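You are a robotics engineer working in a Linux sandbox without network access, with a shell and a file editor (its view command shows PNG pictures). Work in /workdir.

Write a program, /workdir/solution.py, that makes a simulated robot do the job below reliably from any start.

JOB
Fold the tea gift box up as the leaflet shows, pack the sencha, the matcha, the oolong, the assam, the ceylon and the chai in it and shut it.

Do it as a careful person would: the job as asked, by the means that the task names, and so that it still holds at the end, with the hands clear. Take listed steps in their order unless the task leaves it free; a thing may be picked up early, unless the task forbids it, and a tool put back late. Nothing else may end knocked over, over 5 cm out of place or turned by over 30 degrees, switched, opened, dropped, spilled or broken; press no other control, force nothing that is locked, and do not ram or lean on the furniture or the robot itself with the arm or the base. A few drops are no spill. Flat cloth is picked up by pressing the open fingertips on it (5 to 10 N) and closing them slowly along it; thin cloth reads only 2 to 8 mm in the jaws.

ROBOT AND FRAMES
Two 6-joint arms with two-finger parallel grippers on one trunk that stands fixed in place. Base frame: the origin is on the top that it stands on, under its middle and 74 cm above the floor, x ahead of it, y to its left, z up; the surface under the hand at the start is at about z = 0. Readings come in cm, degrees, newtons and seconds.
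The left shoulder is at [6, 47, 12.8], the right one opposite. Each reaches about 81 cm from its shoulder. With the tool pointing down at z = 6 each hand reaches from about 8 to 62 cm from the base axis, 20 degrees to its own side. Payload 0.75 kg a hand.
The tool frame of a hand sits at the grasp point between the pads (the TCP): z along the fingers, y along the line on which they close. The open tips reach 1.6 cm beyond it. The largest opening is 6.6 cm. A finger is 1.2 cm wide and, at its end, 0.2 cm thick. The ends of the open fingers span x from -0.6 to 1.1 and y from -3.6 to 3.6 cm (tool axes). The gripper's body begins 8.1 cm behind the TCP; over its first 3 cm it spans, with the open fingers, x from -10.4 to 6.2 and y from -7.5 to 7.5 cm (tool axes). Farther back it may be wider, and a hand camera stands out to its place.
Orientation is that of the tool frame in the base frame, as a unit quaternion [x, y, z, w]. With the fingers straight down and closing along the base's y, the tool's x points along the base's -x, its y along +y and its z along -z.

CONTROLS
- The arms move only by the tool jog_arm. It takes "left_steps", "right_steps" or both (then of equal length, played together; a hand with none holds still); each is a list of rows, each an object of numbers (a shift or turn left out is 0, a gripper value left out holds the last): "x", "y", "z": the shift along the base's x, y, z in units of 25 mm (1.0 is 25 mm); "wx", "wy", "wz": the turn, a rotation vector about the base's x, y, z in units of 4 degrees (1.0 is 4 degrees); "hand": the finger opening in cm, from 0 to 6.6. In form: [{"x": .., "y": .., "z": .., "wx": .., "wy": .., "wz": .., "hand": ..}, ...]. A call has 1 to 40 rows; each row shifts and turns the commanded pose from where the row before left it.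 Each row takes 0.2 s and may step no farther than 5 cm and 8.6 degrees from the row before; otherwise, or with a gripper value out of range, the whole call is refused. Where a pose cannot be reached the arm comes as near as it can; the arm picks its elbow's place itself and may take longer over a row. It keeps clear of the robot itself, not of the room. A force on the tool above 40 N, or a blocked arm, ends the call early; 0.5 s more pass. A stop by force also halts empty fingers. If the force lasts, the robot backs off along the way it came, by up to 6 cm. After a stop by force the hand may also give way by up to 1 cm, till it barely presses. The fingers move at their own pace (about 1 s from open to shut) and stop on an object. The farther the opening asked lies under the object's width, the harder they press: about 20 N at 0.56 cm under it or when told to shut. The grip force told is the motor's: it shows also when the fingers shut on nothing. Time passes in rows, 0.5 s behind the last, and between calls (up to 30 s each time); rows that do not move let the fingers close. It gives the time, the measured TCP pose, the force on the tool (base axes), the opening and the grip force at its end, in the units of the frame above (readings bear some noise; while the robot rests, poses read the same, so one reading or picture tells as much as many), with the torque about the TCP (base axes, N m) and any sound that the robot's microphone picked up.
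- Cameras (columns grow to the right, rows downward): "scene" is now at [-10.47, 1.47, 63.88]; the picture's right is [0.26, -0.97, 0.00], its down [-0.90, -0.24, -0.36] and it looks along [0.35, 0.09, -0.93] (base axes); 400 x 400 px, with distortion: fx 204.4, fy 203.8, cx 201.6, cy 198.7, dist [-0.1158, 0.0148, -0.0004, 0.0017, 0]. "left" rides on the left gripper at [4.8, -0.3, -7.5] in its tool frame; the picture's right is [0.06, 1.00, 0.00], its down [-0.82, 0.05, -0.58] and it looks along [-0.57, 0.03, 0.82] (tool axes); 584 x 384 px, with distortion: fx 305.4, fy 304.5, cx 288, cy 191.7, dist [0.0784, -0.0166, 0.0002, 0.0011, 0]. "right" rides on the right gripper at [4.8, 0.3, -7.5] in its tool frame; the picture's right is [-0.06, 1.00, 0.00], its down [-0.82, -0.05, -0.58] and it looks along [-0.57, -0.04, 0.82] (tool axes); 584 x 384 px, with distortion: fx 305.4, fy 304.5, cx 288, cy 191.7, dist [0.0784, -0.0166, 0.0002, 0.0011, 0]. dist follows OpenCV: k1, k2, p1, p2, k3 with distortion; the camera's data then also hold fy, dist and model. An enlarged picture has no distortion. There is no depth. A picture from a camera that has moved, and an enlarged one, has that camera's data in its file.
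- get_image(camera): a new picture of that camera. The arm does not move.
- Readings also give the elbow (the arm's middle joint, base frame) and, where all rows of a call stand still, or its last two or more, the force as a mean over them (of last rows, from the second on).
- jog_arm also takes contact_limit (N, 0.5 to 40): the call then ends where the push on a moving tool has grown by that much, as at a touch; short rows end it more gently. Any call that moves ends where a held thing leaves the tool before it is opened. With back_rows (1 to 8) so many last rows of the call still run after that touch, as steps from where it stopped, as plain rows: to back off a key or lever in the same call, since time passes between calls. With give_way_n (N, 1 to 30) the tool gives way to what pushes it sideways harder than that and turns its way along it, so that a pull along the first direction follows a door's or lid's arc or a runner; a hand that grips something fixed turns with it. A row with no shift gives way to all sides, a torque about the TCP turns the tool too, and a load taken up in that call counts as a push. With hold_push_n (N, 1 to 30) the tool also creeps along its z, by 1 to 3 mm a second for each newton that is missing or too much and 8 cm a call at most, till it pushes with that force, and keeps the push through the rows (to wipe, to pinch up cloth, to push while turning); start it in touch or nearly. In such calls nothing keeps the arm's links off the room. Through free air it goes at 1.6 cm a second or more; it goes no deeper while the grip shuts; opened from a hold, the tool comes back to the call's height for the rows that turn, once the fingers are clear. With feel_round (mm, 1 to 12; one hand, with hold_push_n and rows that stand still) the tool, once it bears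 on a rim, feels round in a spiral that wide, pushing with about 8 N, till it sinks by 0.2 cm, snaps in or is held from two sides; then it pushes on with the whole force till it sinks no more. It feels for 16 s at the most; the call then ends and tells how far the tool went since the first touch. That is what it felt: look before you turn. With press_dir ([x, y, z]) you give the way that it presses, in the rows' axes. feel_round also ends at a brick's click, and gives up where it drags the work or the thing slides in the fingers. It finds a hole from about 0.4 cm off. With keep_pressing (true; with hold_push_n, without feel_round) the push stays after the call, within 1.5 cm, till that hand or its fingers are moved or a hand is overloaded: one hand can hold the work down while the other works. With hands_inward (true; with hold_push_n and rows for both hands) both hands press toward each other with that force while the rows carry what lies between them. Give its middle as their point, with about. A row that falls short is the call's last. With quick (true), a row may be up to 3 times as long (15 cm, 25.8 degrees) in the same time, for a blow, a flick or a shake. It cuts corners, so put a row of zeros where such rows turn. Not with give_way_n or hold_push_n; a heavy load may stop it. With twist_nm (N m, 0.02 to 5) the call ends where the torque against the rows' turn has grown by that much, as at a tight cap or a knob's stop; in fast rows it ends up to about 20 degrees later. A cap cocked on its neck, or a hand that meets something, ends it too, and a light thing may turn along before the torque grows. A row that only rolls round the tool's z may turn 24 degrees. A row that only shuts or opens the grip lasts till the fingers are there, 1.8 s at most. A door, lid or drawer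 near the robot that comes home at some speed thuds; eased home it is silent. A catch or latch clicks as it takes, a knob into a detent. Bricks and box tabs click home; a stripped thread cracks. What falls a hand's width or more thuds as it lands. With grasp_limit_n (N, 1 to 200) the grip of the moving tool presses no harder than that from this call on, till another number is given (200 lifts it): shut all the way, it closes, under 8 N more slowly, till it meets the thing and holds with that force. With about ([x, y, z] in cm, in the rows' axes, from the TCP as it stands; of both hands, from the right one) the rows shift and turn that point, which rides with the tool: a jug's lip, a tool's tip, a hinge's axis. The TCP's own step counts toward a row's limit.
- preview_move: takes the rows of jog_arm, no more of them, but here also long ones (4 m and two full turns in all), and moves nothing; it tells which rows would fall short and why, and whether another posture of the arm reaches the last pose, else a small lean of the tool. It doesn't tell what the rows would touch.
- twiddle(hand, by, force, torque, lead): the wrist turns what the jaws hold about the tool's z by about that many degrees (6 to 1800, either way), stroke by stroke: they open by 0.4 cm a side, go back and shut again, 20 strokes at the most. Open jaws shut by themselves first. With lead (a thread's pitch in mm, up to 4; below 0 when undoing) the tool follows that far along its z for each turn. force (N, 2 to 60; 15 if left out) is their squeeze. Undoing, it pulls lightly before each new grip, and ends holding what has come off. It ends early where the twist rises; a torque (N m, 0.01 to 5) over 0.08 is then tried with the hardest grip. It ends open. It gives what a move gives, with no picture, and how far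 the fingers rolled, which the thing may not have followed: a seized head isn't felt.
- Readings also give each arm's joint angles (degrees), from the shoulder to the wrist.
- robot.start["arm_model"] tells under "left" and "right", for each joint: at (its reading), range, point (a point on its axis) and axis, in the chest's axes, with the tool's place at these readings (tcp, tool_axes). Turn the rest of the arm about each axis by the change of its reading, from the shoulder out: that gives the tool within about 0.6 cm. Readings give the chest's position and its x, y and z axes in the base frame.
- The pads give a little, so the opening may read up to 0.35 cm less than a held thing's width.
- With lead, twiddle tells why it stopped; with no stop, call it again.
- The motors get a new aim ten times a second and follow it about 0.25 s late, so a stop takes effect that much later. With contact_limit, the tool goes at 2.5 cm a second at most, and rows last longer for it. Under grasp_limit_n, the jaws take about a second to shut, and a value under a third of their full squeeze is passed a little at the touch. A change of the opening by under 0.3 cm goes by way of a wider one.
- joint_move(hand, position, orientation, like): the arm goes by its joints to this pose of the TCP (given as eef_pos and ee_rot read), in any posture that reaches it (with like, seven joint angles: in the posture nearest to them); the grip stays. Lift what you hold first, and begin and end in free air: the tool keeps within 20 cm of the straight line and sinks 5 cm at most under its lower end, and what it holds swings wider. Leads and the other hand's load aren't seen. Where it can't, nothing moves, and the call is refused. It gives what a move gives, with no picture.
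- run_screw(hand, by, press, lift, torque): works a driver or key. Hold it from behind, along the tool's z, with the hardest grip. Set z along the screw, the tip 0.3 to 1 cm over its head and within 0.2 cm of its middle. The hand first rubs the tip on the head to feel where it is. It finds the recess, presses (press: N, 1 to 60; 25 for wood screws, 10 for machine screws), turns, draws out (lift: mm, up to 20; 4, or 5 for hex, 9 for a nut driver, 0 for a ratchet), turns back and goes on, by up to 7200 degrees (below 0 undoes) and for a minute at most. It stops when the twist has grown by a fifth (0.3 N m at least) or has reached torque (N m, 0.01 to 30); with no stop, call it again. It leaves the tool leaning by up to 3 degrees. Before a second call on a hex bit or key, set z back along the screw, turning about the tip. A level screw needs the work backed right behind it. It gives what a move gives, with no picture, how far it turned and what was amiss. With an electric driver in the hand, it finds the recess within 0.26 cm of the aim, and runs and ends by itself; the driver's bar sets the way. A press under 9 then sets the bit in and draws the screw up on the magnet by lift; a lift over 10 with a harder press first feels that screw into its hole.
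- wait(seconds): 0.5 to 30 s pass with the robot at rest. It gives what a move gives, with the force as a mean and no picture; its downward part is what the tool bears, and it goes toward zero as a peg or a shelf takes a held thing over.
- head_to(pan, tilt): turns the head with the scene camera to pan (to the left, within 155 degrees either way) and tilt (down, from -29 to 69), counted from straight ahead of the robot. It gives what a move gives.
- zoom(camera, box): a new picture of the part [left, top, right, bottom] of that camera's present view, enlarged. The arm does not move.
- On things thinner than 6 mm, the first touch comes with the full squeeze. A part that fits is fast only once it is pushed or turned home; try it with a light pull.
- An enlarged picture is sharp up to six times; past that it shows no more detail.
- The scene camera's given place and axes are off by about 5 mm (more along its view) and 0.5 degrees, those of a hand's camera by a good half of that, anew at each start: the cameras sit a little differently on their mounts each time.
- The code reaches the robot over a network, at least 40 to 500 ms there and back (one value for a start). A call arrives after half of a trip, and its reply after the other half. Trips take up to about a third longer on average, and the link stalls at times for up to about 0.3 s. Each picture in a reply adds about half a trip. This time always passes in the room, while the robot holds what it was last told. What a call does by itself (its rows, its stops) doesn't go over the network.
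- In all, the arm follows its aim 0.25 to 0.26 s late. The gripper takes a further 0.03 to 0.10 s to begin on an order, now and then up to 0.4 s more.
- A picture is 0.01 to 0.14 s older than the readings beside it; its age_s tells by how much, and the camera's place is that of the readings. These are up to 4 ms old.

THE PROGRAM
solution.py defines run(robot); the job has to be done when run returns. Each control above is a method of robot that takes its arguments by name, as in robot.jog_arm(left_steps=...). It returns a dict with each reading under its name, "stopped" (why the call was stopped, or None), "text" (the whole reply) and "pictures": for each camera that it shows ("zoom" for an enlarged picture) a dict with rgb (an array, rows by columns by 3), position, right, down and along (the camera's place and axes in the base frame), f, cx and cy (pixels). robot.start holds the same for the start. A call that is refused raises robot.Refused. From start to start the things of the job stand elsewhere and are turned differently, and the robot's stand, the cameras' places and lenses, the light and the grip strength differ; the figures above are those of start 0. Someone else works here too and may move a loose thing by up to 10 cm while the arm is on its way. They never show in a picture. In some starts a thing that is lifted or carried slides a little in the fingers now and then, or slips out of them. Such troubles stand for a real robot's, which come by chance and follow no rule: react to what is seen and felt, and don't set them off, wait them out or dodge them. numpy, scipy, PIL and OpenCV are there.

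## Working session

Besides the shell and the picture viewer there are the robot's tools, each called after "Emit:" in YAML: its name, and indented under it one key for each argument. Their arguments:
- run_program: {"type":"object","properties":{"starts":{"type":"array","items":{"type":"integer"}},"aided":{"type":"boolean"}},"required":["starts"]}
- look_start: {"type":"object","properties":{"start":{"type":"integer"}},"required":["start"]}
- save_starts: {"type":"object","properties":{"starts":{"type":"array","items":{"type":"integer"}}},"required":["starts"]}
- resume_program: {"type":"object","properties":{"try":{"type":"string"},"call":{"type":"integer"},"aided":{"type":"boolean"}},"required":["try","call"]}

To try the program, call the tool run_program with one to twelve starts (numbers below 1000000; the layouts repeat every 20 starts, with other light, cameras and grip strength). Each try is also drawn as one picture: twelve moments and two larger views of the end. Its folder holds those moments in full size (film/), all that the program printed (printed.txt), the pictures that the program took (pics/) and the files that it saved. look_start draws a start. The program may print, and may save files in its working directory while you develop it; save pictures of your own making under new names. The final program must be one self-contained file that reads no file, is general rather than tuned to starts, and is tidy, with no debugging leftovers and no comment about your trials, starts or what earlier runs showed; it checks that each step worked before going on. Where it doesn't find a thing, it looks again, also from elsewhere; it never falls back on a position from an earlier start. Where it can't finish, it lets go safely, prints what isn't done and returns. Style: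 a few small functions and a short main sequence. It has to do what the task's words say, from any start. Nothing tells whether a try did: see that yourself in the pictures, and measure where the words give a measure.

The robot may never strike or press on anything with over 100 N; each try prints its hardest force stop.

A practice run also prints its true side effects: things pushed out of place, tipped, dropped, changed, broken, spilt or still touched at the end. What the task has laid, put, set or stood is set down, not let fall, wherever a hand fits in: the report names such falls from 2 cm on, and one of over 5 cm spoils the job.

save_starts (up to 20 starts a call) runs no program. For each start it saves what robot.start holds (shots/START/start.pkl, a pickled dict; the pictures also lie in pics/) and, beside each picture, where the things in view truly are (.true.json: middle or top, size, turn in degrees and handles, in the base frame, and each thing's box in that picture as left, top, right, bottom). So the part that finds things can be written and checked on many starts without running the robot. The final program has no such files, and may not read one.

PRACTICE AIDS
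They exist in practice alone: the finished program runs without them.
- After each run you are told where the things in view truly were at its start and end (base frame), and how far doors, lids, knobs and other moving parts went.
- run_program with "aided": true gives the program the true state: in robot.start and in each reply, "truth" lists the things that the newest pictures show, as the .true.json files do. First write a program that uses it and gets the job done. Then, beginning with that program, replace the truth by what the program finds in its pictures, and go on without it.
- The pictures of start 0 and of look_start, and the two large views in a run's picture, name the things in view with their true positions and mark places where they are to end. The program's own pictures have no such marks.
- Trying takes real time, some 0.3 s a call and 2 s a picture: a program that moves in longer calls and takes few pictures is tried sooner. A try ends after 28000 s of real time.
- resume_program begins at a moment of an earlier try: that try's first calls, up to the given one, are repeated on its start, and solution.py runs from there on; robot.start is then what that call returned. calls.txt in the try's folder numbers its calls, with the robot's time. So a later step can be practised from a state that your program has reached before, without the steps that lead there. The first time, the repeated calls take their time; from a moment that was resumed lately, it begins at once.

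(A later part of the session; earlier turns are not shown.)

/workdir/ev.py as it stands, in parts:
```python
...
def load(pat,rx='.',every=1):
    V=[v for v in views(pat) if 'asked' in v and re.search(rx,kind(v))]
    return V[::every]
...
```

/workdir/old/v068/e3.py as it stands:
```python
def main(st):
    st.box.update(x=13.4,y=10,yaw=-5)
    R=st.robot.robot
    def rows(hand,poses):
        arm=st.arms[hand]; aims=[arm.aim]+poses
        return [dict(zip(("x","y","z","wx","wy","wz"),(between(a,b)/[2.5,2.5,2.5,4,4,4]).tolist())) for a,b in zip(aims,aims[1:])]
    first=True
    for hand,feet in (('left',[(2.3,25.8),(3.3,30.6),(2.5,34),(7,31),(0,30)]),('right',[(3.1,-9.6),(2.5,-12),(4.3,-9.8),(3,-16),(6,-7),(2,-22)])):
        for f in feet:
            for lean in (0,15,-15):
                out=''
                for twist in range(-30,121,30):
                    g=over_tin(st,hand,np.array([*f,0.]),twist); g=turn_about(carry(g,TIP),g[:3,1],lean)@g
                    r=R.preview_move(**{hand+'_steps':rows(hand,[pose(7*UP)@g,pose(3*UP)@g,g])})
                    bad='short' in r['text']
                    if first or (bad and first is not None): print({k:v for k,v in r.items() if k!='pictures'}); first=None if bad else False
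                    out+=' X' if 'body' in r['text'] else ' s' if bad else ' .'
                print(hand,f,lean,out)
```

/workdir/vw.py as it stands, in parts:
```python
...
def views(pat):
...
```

```bash
cd /workdir; sed -n 315,460p job.py; cat dbg.py e2.py
```

```text
    return turn_about(tip, st.frame()[:3, 0], -SIDE[hand] * lean) @ st.finger(hand, tip, tilt, 90, offset=offset)


def astride(st, hand, front, roll, height=None):
    """The hand with one fingertip on the inner wall as it rolls over, the other at that height on the front wall."""
    frame = np.linalg.inv(st.frame()) @ st.frame("inner", front=front, rim=min(roll, 96), inner=max(roll - 96, 0))
    inner = carry(frame, (-15.35, 0, -0.1))
    outer = inner - (3.4, 0, 2.8) if height is None else np.array([-6.8, 0, height])
    (x, _, z), (dx, _, dz) = outer, inner - outer
    width = np.hypot(dx, dz)
    at = across_wall(st, hand, x, z, -np.degrees(np.arctan2(dz, dx)), np.interp(roll, (80, 150), (0, 20)), -width / 2)
    return Leg(at, -UP * 4 * np.sin(np.radians(roll)), 0.5, width - 0.4 * roll / 180 * (height is not None))


def roll_front(st, hand):
    """One finger rolls the inner wall over the ears while the other backs the front wall; then the jaws close on both."""
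    arm, other = st.arms[hand], OTHER[hand]
    st.clicks = 0
    pinch_side(st, other, 3.5)
    st.move({other: bending(st, other, f"{other} side", [{f"{other} side": 90}])})
    st.box[f"{other} side"] = 90
    st.look(["front", "rim"])
    front, roll = st.box["front"], st.box["rim"] + st.box["inner"]
    start = astride(st, hand, front - 10, roll - 15)
    stages = [(front, roll), (65, max(roll, 48)), (85, max(roll, 55))]
    stages += [(90, *stage) for stage in ((75, 4.0), (90, 3.7), (105, 3.3), (120, 2.8), (135, 2.3), (150, 1.9)) if stage[0] > roll]
    st.move({hand: st.over(hand, start.pose, 9, start.width) + [astride(st, hand, *stage) for stage in stages]})
    for rock in (7, 12, 16):
        z = carry(np.linalg.inv(st.frame()), arm.tip())[2] + 0.1
        way = [Leg(across_wall(st, hand, x, z, tilt), step=0.3, width=0)
               for x, tilt in ((-5.8, 10), (-6.1, 2), (-6.3, -rock), (-6.3, -rock), (-6.3, 0))]
        st.move({hand: way + way[-1:] * 2})  # rocking lifts the tabs over the floor
        if arm.width < 1.15:
            return lock_front(st, hand)
        st.move({hand: [Leg(arm.goal, width=2.8)] * 2 + [astride(st, hand, 90, 150, 2.0)]})
    raise Failure("the inner wall doesn't come down")


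def lock_front(st, hand):
    """The other hand presses on the rim while this one loosens and renews its grip, till the tabs click home."""
    shut, other = st.arms[hand].goal, OTHER[hand]
    st.box.update({name: 90 for name in NAMES if name in ("front", "rim", "inner") or name.endswith(("side", "front ear"))})
    st.move({other: let_go(st, other)})
    st.move({other: aside(st, other)})
    for force in (16, 20, 24):
        if st.clicks < 2:
            st.look()
            press = st.finger(other, st.spot(hand, -6.2, -4.5, 4.7), 35, 38)
            st.move({other: st.over(other, pose(1.8 * UP) @ press, 8, 0)}, free=True)
            st.settle(other)
            st.move({other: [Leg(press, -force * UP, 0.5)]})
            st.move({hand: [Leg(shut, width=1.3)] * 4 + [Leg(shut, width=0)] * 4})
            st.move({other: [Leg(pose(4 * UP) @ press)]})
            st.move({other: aside(st, other)})
    if not st.clicks:
        raise Failure("the tabs don't click home")
    st.move({hand: let_go(st, hand)})
    st.move({hand: aside(st, hand)})


# ---------------------------------------------------------------- the back wall and the lid

LID_FRONT, LID_REAR = (20.7, -0.5), (15.9, -1.5)  # where the hands touch the lid: in line, so that the box doesn't turn


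def pushing_lid(st, hand, y, stages):
    """The way of a hand that pushes the lid from behind, that far from its middle; a stage gives its two creases' angles."""
    way = []
    for back, lid in stages:
        frame = st.frame("lid", back=back, lid=lid)
        spot = carry(frame, (np.interp(lid, (0, 45), (17.5, 19.5)), SIDE[hand] * y, 0))
        at = st.finger(hand, spot, np.interp(back + lid, (70, 160), (50, 25)), 22)
        way.append(Leg(behind(at, frame, 2.4), frame[:3, 2] * np.interp(back, (20, 90), (0, 2)), 1.2))
    return way


def raise_back(st, hand):
    """Tips the box to get under the lid, and raises the back wall by it; then slides the box to where both hands reach."""
    other = OTHER[hand]
    grip = grip_pose(st, other, f"{other} front ear", (-9.6, SIDE[other] * 10.8), (-0.36, -SIDE[other]), 90)
    pinch(st, other, grip, {hand: aside(st, hand)})
    way = pushing_lid(st, hand, 9.6, [(back, 0) for back in arc(18, 98)])
    slip_under(st, hand, way[0].pose, swung(st, other, (-6.8, 0, 0), (0, -1, 0), 15), 0)
    st.move({hand: way + way[-1:] * 8 + way[:0:-1] + [Leg(pose(st.frame()[:3, 1] * 5 * SIDE[hand]) @ way[1].pose)]})
    place = {"x": 13.7, "y": 10.2, "yaw": -5}
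    way = bending(st, other, "floor", [place])
    st.move({other: way + let_go(st, other, way[-1].pose)})
    park(st)
    st.box.update(place, back=37)


def fold_flap(st, hand):
    """Twists the flap up while laying the lid down, and presses it over. Left short of the square, it wedges the lid shut."""
    back, spot = st.box["back"], (25.3, SIDE[hand] * 4)
    steep = max(st.box["flap"], 65 - back)  # a flatter hand would lean on the leaflet
    grips = [grip_pose(st, hand, "flap", spot, (-1, -SIDE[hand] * 0.4), 90, back=b, lid=0, flap=flap)
             for b, flap in np.linspace((back, steep), (0, 100), 8)]
    face = st.frame("lid")[:3, 2]
    gap = face @ (carry(st.frame("flap"), (*spot, 0)) - carry(grips[0], TIP))
    hold_down(st, OTHER[hand], 1, 2.6)
    pinch(st, hand, pose(gap * face) @ grips[0], opening=4.8)
    st.move({hand: [Leg(grip, step=1) for grip in grips[1:]]})
    st.box.update(back=0, lid=0, flap=100)
    hold_down(st, OTHER[hand], 12.6, 6.2, (35, 15, 0))
    fold_over(st, hand, "flap", (26, 4), 148, 0, 90, (5, 5, 20))
    park(st)
    st.box.update(back=14, flap=68)


def fold_wing(st, hand):
    """A finger goes under the wing; the other hand pins the lid, and the wing is pressed over on it."""
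    wing = f"{hand} wing"
    outside, under = (fork(st, hand, st.spot(hand, 16.8, y, 0.5)) for y in (12.8, 10.4))
    st.move({hand: st.over(hand, outside, width=FORK)}, free=True)
    st.settle(hand, 0.2)
    st.move({hand: [Leg(under, step=0.8)]})
    hold_down(st, OTHER[hand], 13, 3.3, (27, 5, 28))
    st.box["back"] = 0
    fold_over(st, hand, wing, (16.8, 10.35), 174, 5)
    park(st)
    st.box.update({"back": 14, wing: 89})


def on_lid(st, hand, lid, spot, toward, width=None, push=(0, 0, 0)):
    """A hand that leans to its own side, with one fingertip on the lid and the other at or toward a point (x, z) of the box."""
    s, floor = SIDE[hand], st.frame()[:3, :3]
    tip = carry(st.frame("lid", back=90, lid=lid), (*spot, -0.15))
    span = carry(st.frame(), (toward[0], spot[1], toward[1])) - tip
    width, sense = width or np.linalg.norm(span), np.sign(span @ floor[:, 0])
    jaws = sense * unit(span)
    at = hand_pose(tip, np.cross(floor[:, 1], jaws) - 0.4 * s * floor[:, 1], s * jaws, -sense * s * width / 2)
    return Leg(at, floor @ push, 0.7, width)


def over_flap(st, hand, lid, flap, width=None):
    """A hand astride the lid's front edge, with its outer fingertip on the flap."""
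    frame = np.linalg.inv(st.frame()) @ st.frame("flap", back=90, lid=lid, flap=flap)
    return on_lid(st, hand, lid, LID_FRONT, carry(frame, (25.8, 0, 0))[::2], width)


def bring_lid_over(st, hand):
    """Pushes the lid over till its wings are in, while the other hand pins the front wall."""
    other = OTHER[hand]
    stages = [(back, 0) for back in arc(26, 90)] + [(90, lid) for lid in arc(0, 56)]
    beside, under = (pushing_lid(st, hand, y, [(17, 0)])[0] for y in (10, 6.8))
    pin = st.finger(other, st.spot(other, -5.8, 3.5, 5.13), 42, -80, 10)
def draw(view,state,shift=np.eye(4),col=(255,0,0),im=None,k=1):
    if im is None: im=cv2.resize((255*(view.rgb/255.)**.7).astype(np.uint8),None,fx=k,fy=k,interpolation=cv2.INTER_CUBIC)
    place=shift@view.place
    at,n=edge_pixels(view,state,place,*visible_edges(state,place[:3,3]))
    for p in at: cv2.circle(im,tuple(np.rint((p+.5)*k-.5).astype(int)),1 if k>1 else 0,col,-1)
    return im
def true_state(truth,state=None):
    s=dict(state or {n:0. for n in NAMES[1:]})
    M={'front wall':'front','wall top':'rim','inner wall':'inner','back wall':'back','lid flap':'flap','left lid wing':'left wing','right lid wing':'right wing'}
    for t in truth or []:
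        if t['name']=='tea gift box': s.update(x=t['centre'][0],y=t['centre'][1],yaw=t['yaw']+90)
        elif 'now' in t: n=t['name'][13:]; s[M.get(n,n)]=t['now']
    return s
import pickle
np.set_printoptions(precision=2,suppress=True,linewidth=200)
def fm(v,n=2): return ','.join(f'{x:.{n}f}' for x in v)
def log(*a):
    with open('log.txt','a') as f: print(*a,file=f)
SHORT={'left side':'LS','right side':'RS','left front ear':'LFE','right front ear':'RFE','left back ear':'LBE','right back ear':'RBE','left wing':'LW','right wing':'RW'}
def brief(s,old=None): return ' '.join(f'{SHORT.get(k,k)}={v:.1f}' if k in('x','y') else f'{SHORT.get(k,k)}={v:.0f}' for k,v in s.items() if abs(v-(old or {}).get(k,0))>(.12 if k in('x','y') else 1.4 if k!='yaw' else .6))
class Spy:
    """wraps robot: counts calls, keeps truth"""
    def __init__(s,robot): s.robot=robot; s.start=robot.start; s.n=0; s.Refused=robot.Refused; s.true=true_state(robot.start.get('truth')); s.last=robot.start; s.seen={}; s.told={}; s.views=[]; s.things={}
    def __getattr__(s,name):
        def call(**kw):
            s.n+=1; r=getattr(s.robot,name)(**kw)
            if name=='preview_move': return r
            s.last={**s.last,**r}
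            s.true=true_state(r.get('truth'),s.true); s.seen={k:v for k,v in true_state(r.get('truth'),{'_':0}).items() if k!='_'}
            s.things.update({t['name']:t for t in r.get('truth') or []})
            extra=[l for l in r['text'].split('\n') if l and not l.startswith(('time_s','left','right','chest','head','stopped','stops so','taken')) and 'times; it has' not in l]
            if 'short' in r['text'] or 'near' in r['text']: log('  TEXT',[l for l in r['text'].split('\n') if 'short' in l or 'near' in l])
            pass
            if r.get('stopped'): log('  STOP',r['stopped'][:150])
            if extra and name not in('zoom',): log('  ',str(extra)[:200])
            return r
        return call
    def news(s):
        t=brief(s.seen,s.told); 
        for k in s.seen:
            if brief({k:s.seen[k]},s.told): s.told[k]=s.seen[k]
        return t
def trace(st,label='',hands=('left','right')):
    F=np.linalg.inv(st.frame()) if 'x' in st.box else np.eye(4); out=[]
    for h in hands:
        a=st.arms[h]; out.append(f"{h[0]} {fm(carry(F,a.tip()),1)} e {fm(F[:3,:3]@(a.tip()-carry(a.goal,TIP)),1)} F {fm(F[:3,:3]@a.force,0)}"+(f" w{a.width:.1f}" if .05<a.width<6.5 else ''))
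    log(f"#{st.robot.n} {st.robot.last.get('time_s',0):.0f}s {label}",' | '.join(out),'|',st.robot.news())
SNAPS={}
def snap(st):
    SNAPS[st.robot.n]=pickle.dumps(({k:v for k,v in st.__dict__.items() if k not in('robot','arms','overview') and not callable(v)},{h:a.__dict__ for h,a in st.arms.items()},st.robot.true,{k:v for k,v in st.overview.__dict__.items() if k in('place','lens','dist')}))
TRUST=False
PEEKS=True
FINE=0
PEEK=None
def fine(n,p=None):
    global FINE,PEEK; FINE=n; PEEK=p
def peek(st,p):
    if isinstance(p,str): return st.hand_view(p)
    st.scene_view(carry(st.frame(),np.array(p[:3])+p[3]*np.array([[1,1,0],[-1,-1,0],[1,-1,0],[-1,1,0]])))
def begin(robot):
    robot=Spy(robot)
    if STATE is None or robot.start['time_s']<5:
        st=Station(robot)
    else:
        import base64
        d,arms,true,ov=pickle.loads(base64.b64decode(STATE[1])); robot.n=STATE[0]; robot.true=true
        st=Station.__new__(Station); st.clicks=0; st.__dict__.update(d); st.robot=robot; st.arms={}
        st.overview=View.__new__(View); st.overview.__dict__.update(ov,light=np.zeros((400,400)))
        for h,a in arms.items(): st.arms[h]=Arm.__new__(Arm); st.arms[h].__dict__.update(a)
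    mv,cal,look,sv,hv=st.move,st.calibrate,st.look,st.scene_view,st.hand_view
    def move(ways,*a,**k):
        if FINE and len(ways)==1 and len(list(ways.values())[0])>1 and 'FAKE' not in globals():
            (h,way),=ways.items(); groups=[]
            for leg in way:
                if groups and leg is groups[-1][-1]: groups[-1].append(leg)
                else: groups.append([leg])
            groups=[sum(groups[i:i+FINE],[]) for i in range(0,len(groups),FINE)]
            for g in groups:
                try: r=mv({h:g},*a,**(k if g is groups[-1] else {x:v for x,v in k.items() if x!='free'}))
                finally:
                    if PEEK: peek(st,PEEK)
                    trace(st,'.'); snap(st)
                if r: break
            return r
        try: return mv(ways,*a,**k)
        finally: trace(st,'',list(ways)); snap(st)
    def calibrate(h):
        t=st.arms[h].tool; cal(h); log(f'#{robot.n} cal {h}','shift',fm(between(t,st.arms[h].tool),1),'stray',fm(st.arms[h].stray,1)); snap(st)
    def truth():
        t=dict(robot.true)
        if hasattr(st,'offset'):
            for k,d in st.offset.items(): t[k]+=d
        return t
    def keep(v,kind):
        if robot.true.get('x') and not hasattr(st,'offset') and not np.allclose(st.scene_shift,np.eye(4)): st.offset={k:st.box[k]-robot.true[k] for k in('x','y','yaw')}
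        robot.views.append(dict(n=robot.n,kind=kind,rgb=v.rgb,place=v.place,lens=v.lens,dist=v.dist,box=dict(st.box),true=truth(),seen=list(robot.seen),things=dict(robot.things),tools={h:(a.tool,a.width) for h,a in st.arms.items()})); return v
    def look2(*a,**k):
        before=dict(st.box); look(*a,**k); r=0; t=truth(); asked=list(a[0]) if a else []
        if 'x' in t and 'FAKE' not in globals():
            robot.views[-1].update(asked=asked,fit=dict(st.box))
            off={k:st.box[k]-t[k] for k in robot.seen}
            bad=max(abs(off.get('x',0)),abs(off.get('y',0)),abs(off.get('yaw',0))/5.5,*[abs(off.get(k,0))/20 for k in asked])>.45
            log(f'#{robot.n} look{" BAD" if bad else ""}',robot.news(),'| off',brief({k:v for k,v in off.items() if k in asked+['x','y','yaw']}),'| unseen',brief({k:st.box[k] for k in asked if k not in robot.seen}))
            if TRUST: st.box.update({k:t[k] for k in robot.seen if bad or k not in('x','y','yaw')})
        else: log(f'#{robot.n} look',r,brief(st.box))
        snap(st); return r
    st.move,st.calibrate,st.look=move,calibrate,look2
    st.scene_view=lambda p:keep(sv(p),'scene'); st.hand_view=lambda h:keep(hv(h),h)
    return st
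def logged(f):
    def g(st,*a):
        tag=f.__name__+' '+' '.join(x for x in a if isinstance(x,str)); log(f'== {tag} #{st.robot.n}')
        try: return f(st,*a)
        except Failure as e: log(f'!! {tag}: {e}'); raise
    g.__name__=f.__name__; return g
for _n in 'lift_ear wedge_side straighten_ear fold_side seesaw fold_front_ear sweep_back_ear raise_front roll_front lock_front raise_back fold_flap fold_wing shut_lid lid_from_the_side press_lid pack_tin pick_tin set_tin_down back_off'.split(): globals()[_n]=logged(globals()[_n])
_survey=survey
def survey(st):
    tins=_survey(st)
    if 'FAKE' in globals(): return fake.survey(st)
    T={k:np.array([*(np.array(st.robot.things[k]['centre'][:2])+[st.offset['x'],st.offset['y']]),0]) for k in LID_TINTS if k in st.robot.things} if hasattr(st,'offset') else {}
    bad=[k for k in T if k not in tins or np.linalg.norm(tins[k][:2]-T[k][:2])>1.2]
    log(f'#{st.robot.n} survey','BAD '+' '.join(bad) if bad else '',' '.join(f"{k[:2]}({fm(carry(np.linalg.inv(st.frame()),v)[:2],1)})" for k,v in (T or tins).items()))
    if TRUST: tins.update({k:T[k] for k in bad})
    return tins
def run(robot):
    st=begin(robot)
    try: main(st); log('DONE')
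    except Failure as e: log('FAILURE',e)
    finally: pickle.dump(SNAPS,open('snaps.pkl','wb')); pickle.dump(st.robot.views,open('views.pkl','wb'))
STATE=None
def main(st):
    get_ready(st); fold_sides(st); fold_front(st); fold_back(st); pack_tins(st); shut_box(st)
```

```bash
cd /workdir; cat fake.py; cat sec.py; ls runs | tail -30
```

```text
"""kinematic stand-in for the robot with clearance checks: fake.py START... (uses solution.py)"""
import pickle,numpy as np,sys,os,json,inspect
from scipy.spatial.transform import Rotation
from scipy.spatial import cKDTree
class Refused(Exception): pass
def blk(x,y,z,n=(3,3,3)): return np.stack(np.meshgrid(*[np.linspace(*r,k) for r,k in zip((x,y,z),n)]),-1).reshape(-1,3)
def cloud(w):
    P=[]
    for s in (1,-1):
        for t in np.linspace(0,1,8):
            z=1.56-7.2*t; P.append(blk((-.1-2.3*t,.88+1.2*t),(w/2+.7*t,w/2+.2+3.05*t),(z,z),(2,2,1))*[1,s,1])
        P.append(blk((-1.5,2),(w/2+.7,w/2+4.2),(-6.5,-8.1),(2,2,2))*[1,s,1])
    P+=[blk((-2.5,3.2),(-4,4),(-8.1,-11),(3,5,2)),blk((-1.8,2.2),(-7.5,7.5),(-8.1,-10.9),(5,13,4)),blk((-10.4,-3),(-2.2,2.2),(-8.1,-12.5),(4,3,3)),blk((3,6.2),(-2,2),(-7.5,-10),(2,3,2)),blk((-2.8,2.8),(-2.8,2.8),(-12,-21),(2,2,5))]
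    return np.vstack(P)
class Fake:
    Refused=Refused
    def __init__(s,S,n=1):
        s.S=S; s.start=pickle.load(open(f'/workdir/shots/{n}/start.pkl','rb')); T=json.load(open(f'/workdir/shots/{n}/pics/000_scene.true.json'))['things']
        s.box=S.true_state(T); s.tins={t['name']:np.array(t['centre']) for t in T if t['name'] in('sencha','matcha','oolong','assam','ceylon','chai')}
        s.F0=np.linalg.inv(S.panel_frames(s.box)['floor'])
        s.r=dict(s.start); s.r['text']=''; s.r['heard']='click, click'; s.arms={h:S.Arm(h,s.start) for h in S.SIDE}; s.t=0; s.held=None; s.trail=[]; s.warn={}; s.all={}
    def note(s,k,v,lim):
        if v<lim: s.warn[k]=min(v,s.warn.get(k,1e9))
    def set(s,h,T):
        a=s.arms[h]; q=a.solve(T,a.joints); A=a.chain(q)[0]; e=s.S.between(A,T)
        s.note(h+' UNREACHED',-np.abs(e).max(),-.1); s.note(h+' jump',-np.abs(q-a.joints).max(),-22)
        s.note(h+' q5',q[4],18); s.note(h+' limit',np.minimum(q-a.range[:,0],a.range[:,1]-q).min(),8)
        a.aim=T; a.joints=q; s.r[h+'_eef_pos']=list(A[:3,3]); s.r[h+'_ee_rot']=list(Rotation.from_matrix(A[:3,:3]).as_quat()); s.r[h+'_joint angles']=list(np.insert(q,2,0))
    def check(s,goals):
        C={}
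        for h in s.arms:
            T=goals[h]; w=s.r[h+'_width']; L=cloud(w); C[h]=P=s.S.carry(T,L)
            s.note(h+' table',P[(L[:,2]<-1)&(P[:,0]>-3),2].min(initial=9),.6)
            for k,c in s.tins.items():
                if k==getattr(s,'held',None): continue
                if s.t>60 and c[1]>20: c=np.array([c[0],max(c[1],29.5-.25*c[0])])
                s.note(h+' '+k,np.maximum(np.linalg.norm(P[:,:2]-c[:2],axis=1)-1.9,P[:,2]-1.9).min(),.2)
            B=s.S.carry(s.F0,P); m=(np.abs(B[:,1])<21)&(B[:,2]<27); s.note(h+' leaflet',((26.5-B[m,0])*.81+B[m,2]*.59).min(initial=9),1.5)
            W=s.S.carry(s.F0@T,(0,0,-21)); s.note(h+' WRIST-leaflet',(26.5-W[0])*.81+W[2]*.59+max(0,abs(W[1])-21),9)
            t=np.clip(P[:,2]/60,0,1); s.note(h+' pole',(np.hypot(P[:,0]+14*t,P[:,1])-np.where(P[:,2]<3,4.5,2.5)).min(),3.5)
        d,i=cKDTree(C['left']).query(C['right']); j=d.argmin(); s.note('hands',d[j],2.2)
        if s.warn.get('hands')==d[j]:
            B=np.linalg.inv(s.st.frame()); f=lambda v:','.join(f'{x:.1f}' for x in v)
            s.where=f" [L part {f(cloud(s.r['left_width'])[i[j]])} at {f(s.S.carry(B,C['left'][i[j]]))} tip {f(s.S.carry(B@goals['left'],s.S.TIP))} | R part {f(cloud(s.r['right_width'])[j])} at {f(s.S.carry(B,C['right'][j]))} tip {f(s.S.carry(B@goals['right'],s.S.TIP))}]"
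    def reply(s):
        s.r['time_s']=round(s.t,1)
        if s.warn:
            fr=[f for f in inspect.stack() if f.filename.endswith('solution.py') and f.function not in('move','call','<lambda>','settle')]
            key='<'.join(f'{f.function}:{f.lineno}' for f in fr[:2] if f.function not in('main','run','g'))
            print(' ',key,' '.join(f'{k} {v:.1f};' for k,v in s.warn.items()),s.where if 'hands' in s.warn else ''); s.warn={}
        return dict(s.r)
    def jog_arm(s,left_steps=None,right_steps=None,**k):
        n=len(left_steps or right_steps); assert n<=40
        for i in range(n):
            for h,rows in (('left',left_steps),('right',right_steps)):
                if not rows: continue
                row=rows[i]; assert len(rows)==n
                v=np.array([row.get(k,0) for k in ('x','y','z','wx','wy','wz')])*[2.5,2.5,2.5,4,4,4]
                assert np.linalg.norm(v[:3])<=5 and np.linalg.norm(v[3:])<=8.6
                a=s.arms[h]; s.set(h,s.S.nudge(v,a.aim[:3,3])@a.aim)
                if 'hand' in row:
                    s.r[h+'_width']=row['hand']; p=s.S.carry(a.aim,s.S.TIP)
                    if row['hand']>4 and getattr(s,'held',None): s.tins[s.held]=p*[1,1,0]; s.held=None
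                    for k,c in s.survey(None).items():
                        if row['hand']==0 and s.t>300 and np.linalg.norm(c-p)<1.2: s.held=k; s.r[h+'_width']=3.6
            s.check({h:a.aim for h,a in s.arms.items()})
        s.t+=.2*n+.8
        return s.reply()
    def joint_move(s,hand,position,orientation,**k):
        s.arms[hand].joints=s.arms[hand].solve(s.S.pose(position,Rotation.from_quat(orientation).as_matrix()),s.arms[hand].joints)
        s.set(hand,s.S.pose(position,Rotation.from_quat(orientation).as_matrix())); s.t+=2; return s.reply()
    def preview_move(s,**k): return {'text':'every row is in reach'}
    def zoom(s,**k): s.t+=1.2; return s.reply()|{'pictures':{'zoom':s.start['pictures']['scene']}}
    def get_image(s,**k): s.t+=1.2; return s.reply()
    def survey(s,st):
        return {k:np.array([c[0],max(c[1],29.5-.25*c[0]) if c[1]>20 else c[1],0]) for k,c in s.tins.items()}
    def __getattr__(s,n): return lambda **k: s.reply()
if __name__=='__main__':
    sys.path.insert(0,'/workdir'); import solution as S
    os.makedirs('/tmp/f',exist_ok=True); os.chdir('/tmp/f')
    S.fit_box=lambda view,state,loose,spread=None,pivot=None:(state,np.eye(4),1.0,np.eye(6+len(loose))*1e-3)
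    S.place_box=lambda v,s,r:s; S.fit_folds=lambda v,s,p:(0,1,s)
    S.STIFFNESS=S.STIFFNESS*1e4; S.LAG=S.LAG*0; init=S.Arm.__init__
    def init2(a,*x): init(a,*x); a.sag=a.sag*0
    S.Arm.__init__=init2; S.find_discs=lambda v,m,*a:[(1,np.array([*m[:2],0],float),np.zeros(2))]; S.name_tins=lambda d,n:{k:np.zeros(3) for k in n}; S.STATE=None; S.FAKE=True
    for n in sys.argv[1:] or [1]:
        open('log.txt','w'); print('start',n); f=Fake(S,int(n)); S.find_blank=lambda v:{k:f.box[k] for k in('x','y','yaw')}; S.fake=f; b0=globals().setdefault('b0',S.begin); S.begin=lambda r:(setattr(f,'st',b0(r)),f.st)[1]; S.run(f); print('time %.0f'%f.t, [l for l in open('log.txt') if 'FAIL' in l])
"""sec.py RUN STARTS step [nth] : prints the log section(s) of a step"""
import sys,glob,re
run,starts,step=int(sys.argv[1]),sys.argv[2].split(','),sys.argv[3]; nth=sys.argv[4].split(',') if len(sys.argv)>4 else None
for s in starts:
  for d in sorted(glob.glob(f'/workdir/runs/{run:03d}_start{s}')):
    print('##',d.split('/')[-1]); on=False; k=0
    for l in open(d+'/log.txt'):
        if l.startswith('=='):
            on=bool(re.search(step,l)); k+=on; on=on and (nth is None or str(k) in nth)
        if on and ' cal ' not in l: print(re.sub(r'\s+\| off\s+\| unseen\s*$','',re.sub(r' \d+s ',' ',l.rstrip()).replace(' | unseen',' |u')).rstrip(' |u')[:190])
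075_start26
075_start28
075_start32
075_start33
075_start35
075_start38
076_start100
076_start101
076_start102
076_start103
076_start104
076_start105
076_start106
076_start107
076_start108
076_start109
076_start110
076_start111
077_start112
077_start113
077_start114
077_start115
077_start116
077_start117
077_start118
077_start119
077_start120
077_start121
077_start131
077_start135
```

```bash
cd /workdir; python3 sec.py 77 112 'fold_wing'; python3 sec.py 77 113,114,116 'fold_wing' 1
```

```text
## 077_start112
== fold_wing right #165
#166  r 16.3,-11.7,1.8 e 0.0,0.1,0.2 F 1,1,4 w3.2
#167  r 16.1,-11.8,1.6 e -0.1,0.1,-0.1 F -0,0,5 w3.2
#168  r 16.4,-9.6,1.6 e 0.2,-0.1,-0.1 F -3,-5,3 w3.2
#169  l 13.0,3.5,0.3 e 0.0,0.2,-0.0 F -1,1,18 | RW=11
#170  r 18.2,-5.3,0.7 e 2.2,-1.5,-0.6 F 3,-5,14 w3.3 | x=15.6 y=9.6 yaw=0 RW=75
#171  r 17.7,-6.7,4.7 e 0.4,-0.9,-1.2 F 5,8,-2 w3.2 | yaw=1 RW=41
#172  l 7.8,24.6,12.2 e -0.2,0.2,0.2 F 5,-3,0 | r 12.8,-33.8,12.2 e 0.2,-0.4,0.2 F 3,5,-1 w3.2 | x=15.4 back=13
#173 look  | off
== fold_wing right #173
#174  r 15.8,-11.6,1.7 e -0.4,0.2,0.1 F -1,0,6 w3.2
#175  r 15.7,-11.7,1.4 e -0.5,0.1,-0.2 F -5,-2,4 w3.2
#176  r 15.7,-11.7,1.5 e -0.5,0.1,-0.2 F -8,-5,6 w3.2
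#177  r 17.4,-9.9,1.6 e 1.2,-0.4,-0.0 F -5,-6,2 w3.2 | x=15.2 yaw=3
#178  l 13.4,3.5,0.3 e 0.4,0.2,-0.0 F -1,2,17 | x=15.0 y=10.2 yaw=1 RW=52
#179  r 18.3,-5.2,0.8 e 2.3,-1.4,-0.6 F 1,-4,10 w3.2 | yaw=2 RW=76
#180  r 18.5,-6.7,4.9 e 1.2,-0.8,-0.9 F 0,2,-2 w3.2 | RW=42
#181  l 9.3,25.0,11.8 e -0.3,0.4,-0.2 F 6,-3,0 | r 9.7,-33.9,11.8 e 0.6,-0.5,-0.2 F 4,4,-1 w3.2 | x=14.8
#182 look  | off  |u RW=41
== fold_wing right #182
#183  r 17.1,-12.4,1.5 e 0.9,-0.5,-0.1 F 1,1,2 w3.2
#184  r 17.1,-12.4,1.4 e 0.9,-0.5,-0.2 F 4,0,8 w3.1
#185  r 17.1,-12.4,1.4 e 0.9,-0.5,-0.2 F 1,-4,6 w3.1
#186  r 16.5,-9.5,1.8 e 0.3,-0.1,0.2 F -6,-6,1 w3.2 | x=14.5 y=10.4 yaw=5 back=14
#187  l 13.1,3.4,0.2 e 0.1,0.1,-0.1 F -1,-0,18 | y=10.8 yaw=3 RW=54 LW=2
#188  r 17.5,-4.9,0.7 e 1.4,-1.1,-0.6 F -3,-12,5 w3.2 | RW=77
#189  r 17.7,-6.3,5.4 e 0.4,-0.4,-0.4 F 6,9,-2 w3.2 | yaw=4 RW=43
#190  l 10.4,24.0,12.0 e -0.3,0.2,0.0 F 3,-2,-1 | r 9.0,-34.5,12.2 e 0.3,-0.3,0.2 F 4,4,-1 w3.2 | x=14.1
#191 look  | off x=0.1 |u RW=41
FAILURE the right wing panel won't fold
## 077_start113
== fold_wing right #149
#150  r 16.5,-12.2,1.5 e 0.3,-0.4,-0.1 F 1,1,2 w3.2
#151  r 16.5,-12.0,1.4 e 0.3,-0.2,-0.2 F 2,1,2 w3.2
#152  r 16.5,-12.0,1.5 e 0.3,-0.1,-0.2 F -2,1,1 w3.2
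#153  r 16.3,-9.3,1.9 e 0.1,0.1,0.2 F -3,-4,1 w3.2
#154  l 12.8,3.3,0.4 e -0.2,-0.0,0.1 F -0,-2,15 | x=12.7 RW=13 lid=4
#155  l 12.8,3.3,0.3 e -0.2,0.0,0.0 F 1,0,21
#156  r 16.6,-3.9,1.1 e 0.6,-0.0,-0.2 F 1,-0,8 w3.2 | x=12.9 y=10.0 yaw=-1 RW=172 lid=0
#157  r 17.5,-6.2,5.1 e 0.2,-0.4,-0.8 F 4,8,-3 w3.2 | RW=96
#158  l 9.1,25.4,12.3 e 0.1,0.4,0.3 F 4,-2,-1 | r 13.6,-33.0,13.0 e 0.7,-0.2,1.0 F 4,4,-0 w3.2 | x=12.4 y=10.3 back=16
#159 look  | off RW=2
## 077_start114
== fold_wing right #139
#140  r 16.5,-12.0,1.7 e 0.3,-0.1,0.0 F 1,1,2 w3.2
#141  r 16.2,-11.8,1.6 e -0.0,0.0,-0.0 F 0,0,3 w3.2
#142  r 16.3,-9.4,1.5 e 0.1,0.0,-0.1 F -4,-6,2 w3.2
#143  l 12.9,3.1,0.4 e -0.1,-0.2,0.1 F -0,2,21 | x=13.3 RW=14 lid=6 back=14 RBE=93
#144  r 16.6,-4.2,0.8 e 0.6,-0.3,-0.5 F 3,2,9 w3.2 | x=13.5 y=8.8 yaw=-2 RW=172 lid=0
#145  r 17.7,-6.4,4.9 e 0.4,-0.5,-0.9 F 5,10,-1 w3.2 | RW=97
#146  l 9.3,25.8,12.4 e 0.0,0.5,0.4 F 4,-3,-0 | r 13.7,-32.9,12.4 e 0.2,-0.4,0.4 F 5,6,-0 w3.2 | x=13.0 y=9.0 back=16
#147 look  | off x=0.1 RW=2
## 077_start116
== fold_wing right #150
#151  r 16.2,-12.0,2.0 e -0.0,-0.2,0.3 F 1,1,2 w3.2
#152  r 16.1,-12.0,1.5 e -0.1,-0.2,-0.2 F 0,-1,3 w3.2
#153  r 16.0,-12.1,1.3 e -0.2,-0.2,-0.3 F -3,-5,1 w3.2
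#154  r 16.3,-9.4,1.6 e 0.1,0.0,-0.1 F -5,-5,2 w3.2 | yaw=-2
#155  l 12.9,3.1,0.5 e -0.1,-0.2,0.2 F -0,1,20 | x=12.7 RW=15 lid=6
#156  r 16.9,-4.0,0.9 e 0.9,-0.2,-0.5 F 3,1,9 w3.2 | x=13.1 y=8.4 yaw=0 RW=172 lid=0
#157  r 17.5,-6.1,5.0 e 0.2,-0.2,-0.9 F 3,6,-3 w3.2 | RW=97
#158  l 10.1,25.4,11.9 e 0.1,0.1,-0.1 F 6,-2,0 | r 13.8,-32.5,12.5 e 0.4,0.0,0.5 F 4,4,1 w3.2 | x=12.6 y=8.7 yaw=1 back=17
#159 look  | off RW=3
```

```bash
cd /workdir; python3 sec.py 77 112 'raise_back|fold_flap'; cat ps.py; ls runs/077_start112 runs/077_start112/film
```

```text
## 077_start112
== raise_back right #144
#145  l -6.3,4.7,3.1 e -0.0,-0.2,0.3 F 0,0,2 w3.6 | r 19.1,-35.5,12.4 e 0.2,-0.3,0.4 F -1,-0,-2
#146  l -6.3,4.8,2.9 e 0.0,-0.1,0.1 F 1,-1,5 w0.9
#147  l -6.7,5.0,3.0 e 0.3,0.1,0.1 F 2,-4,1 w0.9 | r 18.9,-12.1,2.8 e 0.0,0.4,0.8 F -1,0,5 | y=15.4
#148  r 18.9,-12.1,2.6 e -0.0,0.4,0.6 F -1,1,3
#149  r 18.8,-12.1,2.4 e -0.2,0.3,0.3 F -1,-0,5
#150  r 18.1,-9.5,1.0 e 0.4,0.1,0.0 F -2,-5,2
#151  l -6.0,4.8,3.0 e 0.3,-0.0,0.2 F -3,3,0 w0.9 | x=16.1 yaw=-14 lid=6
#153  r 17.4,-14.6,2.6 e 0.0,0.0,-0.4 F 1,6,-4 | x=15.8 y=15.1 yaw=-15
#154  l -6.8,0.6,7.2 e 0.4,0.3,0.2 F 1,-1,-4 w2.5 | x=14.9 y=10.9 yaw=-5 rim=86
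#155  l 3.9,21.1,12.2 e 0.0,0.2,0.2 F -4,-0,-2 w2.5 | r 19.1,-35.6,12.0 e 0.2,-0.4,-0.0 F 2,3,-2 | lid=0 back=39
#156 look  | off x=0.1 back=-2
== fold_flap left #156
#157  r 1.2,-2.7,0.5 e 0.2,-0.1,0.2 F 0,1,21
#158  l 21.6,4.2,11.2 e 0.2,0.2,0.0 F 5,-1,1 w4.8
#159  l 21.4,4.1,11.2 e 0.1,0.1,-0.0 F 2,-1,1 w0.2 | flap=28 back=34
#160  l 23.1,4.2,1.9 e 0.1,0.2,-0.2 F 4,-3,2 w0.2 | flap=99 back=1
#161  r 13.2,-6.4,0.5 e 0.6,-0.2,0.2 F 1,-1,18 | y=10.6 back=8
#162  l 20.6,4.6,2.7 e 0.7,0.6,0.3 F -3,4,1 w3.2 | yaw=-4 flap=121
#163  l 22.1,4.7,6.9 e 0.2,0.7,-0.0 F -7,5,-0 w3.2 | flap=67
#164  l 7.5,24.1,12.1 e -0.1,0.1,0.1 F 5,-2,-1 w3.2 | r 13.1,-34.0,12.0 e 0.2,-0.3,-0.0 F 3,4,-2 | back=11
#165 look  | off  |u flap=70
import glob,cv2,numpy as np,sys
def sheet(ps,out='/tmp/m0.png',k=4,S=380):
    T=[]
    for p in ps:
        im=cv2.imread(p); h,w=im.shape[:2]; f=S/max(h,w); im=cv2.resize(im,None,fx=f,fy=f,interpolation=cv2.INTER_AREA if f<1 else cv2.INTER_CUBIC); im=np.pad(im,((0,S-im.shape[0]),(0,S-im.shape[1]),(0,0)))
        im=(255*np.clip(im/np.percentile(im,99),0,1)**.7).astype(np.uint8); cv2.putText(im,p.split('start')[1].replace('/pics/',' '),(4,18),0,.55,(0,255,255),2); T.append(im)
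    while len(T)%k: T.append(T[0]*0)
    cv2.imwrite(out,np.vstack([np.hstack(T[i:i+k]) for i in range(0,len(T),k)]))
def pics(run,start):
    return sorted(glob.glob(f'/workdir/runs/{run:03d}_start{start}/pics/*.png'),key=lambda p:int(p.split('/')[-1].split('_')[0]))
runs/077_start112:
calls.txt
film
film.png
log.txt
pics
printed.txt
snaps.pkl
solution.py
views.pkl

runs/077_start112/film:
00_0s.png
01_23s.png
02_51s.png
03_70s.png
04_94s.png
05_124s.png
06_157s.png
07_205s.png
08_260s.png
09_306s.png
10_388s.png
11_466s.png
```

```bash
cd /workdir; python3 - <<'E'
import pickle,numpy as np
s=pickle.load(open('shots/1/start.pkl','rb'))
m=s['arm_model']['left']
for k in ('at','range','point','axis'): print(k,m[k])
print(m['tcp'],m['tool_axes'])
E
python3 sec.py 77 115 'pack_tin|pick_tin' 1,2,3 | head -30; grep survey runs/077_start115/log.txt | head -3; cat e3.py | head -40
```

```text
at [22.6, -13.13, 0.0, 101.74, -0.1, 92.27, 22.43]
range [[-175.0, 175.0], [-104.0, 70.0], [0.0, 0.0], [2.0, 178.0], [-175.0, 175.0], [-105.0, 126.0], [-175.0, 175.0]]
point [[6.0, 47.0, -4.8], [6.0, 47.0, 0.0], [6.0, 47.0, 0.0], [5.06, 47.39, 30.57], [23.52, 39.71, 31.06], [32.75, 35.86, 31.3], [32.61, 35.94, 20.83]]
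axis [[0.0, 0.0, -1.0], [0.3843, 0.9232, 0.0], [0.0, 0.0, 0.0], [0.3843, 0.9232, 0.0], [-0.9229, 0.3842, -0.0243], [0.3842, 0.9232, 0.0018], [0.0134, -0.0075, 0.9999]]
[32.49, 36.02, 11.33] [[-0.9999, 0.0021, 0.0126], [0.0022, 1.0, 0.0075], [-0.0126, 0.0075, -0.9999]]
## 077_start115
== pack_tin sencha #163
== pick_tin left #163
!! pick_tin left: the tin is out of reach
== pick_tin left #248
!! pick_tin left: the tin is out of reach
#163 survey  se(-8.7,28.0) ma(-7.2,-25.5) oo(-1.5,20.5) as(4.0,-26.1) ce(9.1,17.9) ch(12.7,-21.1)
#248 survey  se(-8.7,28.0) ma(-7.2,-25.5) oo(-1.5,20.5) as(4.0,-26.1) ce(9.1,17.9) ch(12.7,-21.1)
#333 survey  se(-8.7,28.0) ma(-7.2,-25.5) oo(-1.5,20.5) as(4.0,-26.1) ce(9.1,17.9) ch(12.7,-21.1)
def main(st):
    st.box.update(x=13.7,y=10,yaw=0)
    h='left'; arm=st.arms[h]
    for az in (-115,-90,-60,-35):
      for r in (8,9,10,11,12):
        p=np.array([6+r*np.cos(np.radians(az)),47+r*np.sin(np.radians(az)),.65]); ok=[]
        for tilt,swing in [(t,90) for t in (15,27,-25,-45)]+[(t,0) for t in (20,-20,-35)]:
            good=[]
            for twist in range(-60,181,30):
                T=st.finger(h,p,tilt,twist+swing,twist)
                aims=[arm.aim,pose((0,-6,8))@T,T]
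                t=st.robot.preview_move(**{h+'_steps':[as_row(between(*q)) for q in zip(aims,aims[1:])]})['text']
                if 'short' not in t: good.append(twist)
            if good: ok.append(f'{tilt}/{swing}:{good}')
        log(az,r,fm(p[:2],0),' '.join(ok))
```

```bash
cd /workdir; python3 - <<'E'
import pickle,glob,numpy as np
N=('sencha','matcha','oolong','assam','ceylon','chai')
for d in sorted(glob.glob('runs/07[0-9]_*/views.pkl')):
    try: V=pickle.load(open(d,'rb'))
    except Exception as e: continue
    last={}; out=[]
    for v in V:
        for k in N:
            t=v['things'].get(k)
            if not t: continue
            c=np.array(t['centre'])
            if k in last and np.linalg.norm(c[:2]-last[k][:2])>2.5 and c[2]<1.1 and last[k][2]<1.1 and abs(c[1]-10)>9:
                out.append(f"{k}#{v['n']} ({last[k][0]:.0f},{last[k][1]:.0f})->({c[0]:.1f},{c[1]:.1f})")
            last[k]=c
    if out: print(d.split('/')[1],' '.join(out))
print(len(glob.glob('runs/07[0-9]_*/views.pkl')))
E
```

```text
070_start10 sencha#41 (6,26)->(7.5,30.1)
070_start11 chai#241 (22,-16)->(14.2,-9.3)
070_start13 sencha#54 (5,27)->(4.9,30.0)
070_start14 sencha#40 (3,27)->(3.1,29.5) oolong#76 (12,29)->(16.5,32.8)
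070_start16 ceylon#121 (22,29)->(19.7,38.1)
070_start19 chai#241 (23,-10)->(16.7,-7.1)
070_start5 oolong#78 (12,29)->(11.0,36.4)
070_start8 sencha#39 (3,26)->(2.8,29.4)
075_start20 oolong#184 (12,31)->(13.1,35.3)
075_start22 sencha#42 (5,26)->(6.3,29.7) sencha#184 (6,30)->(6.1,34.0)
075_start23 sencha#42 (2,26)->(3.2,29.6) sencha#183 (3,30)->(6.1,35.0)
075_start25 sencha#178 (4,30)->(6.5,33.1) matcha#220 (6,-16)->(-1.8,-19.5)
075_start26 sencha#176 (3,29)->(6.6,35.1) sencha#224 (7,35)->(6.7,27.4)
075_start28 sencha#41 (3,26)->(2.9,29.1) sencha#183 (3,29)->(5.5,35.6) matcha#195 (4,-12)->(-0.7,-6.9)
075_start32 sencha#177 (6,31)->(7.1,35.1)
075_start35 oolong#165 (13,31)->(8.8,22.4) sencha#177 (7,30)->(6.3,34.7) matcha#189 (3,-14)->(0.1,-7.3) sencha#226 (6,35)->(7.7,28.7) matcha#287 (0,-7)->(0.3,-14.4)
075_start38 sencha#175 (4,30)->(6.9,34.6) matcha#190 (4,-14)->(1.1,-11.1) sencha#229 (7,35)->(7.0,29.1)
077_start113 sencha#47 (5,27)->(4.9,30.4)
077_start115 sencha#78 (7,30)->(6.4,38.9)
077_start120 sencha#87 (4,30)->(5.1,35.3) sencha#209 (5,35)->(5.6,27.0)
077_start131 sencha#47 (7,28)->(7.5,31.6)
40
```

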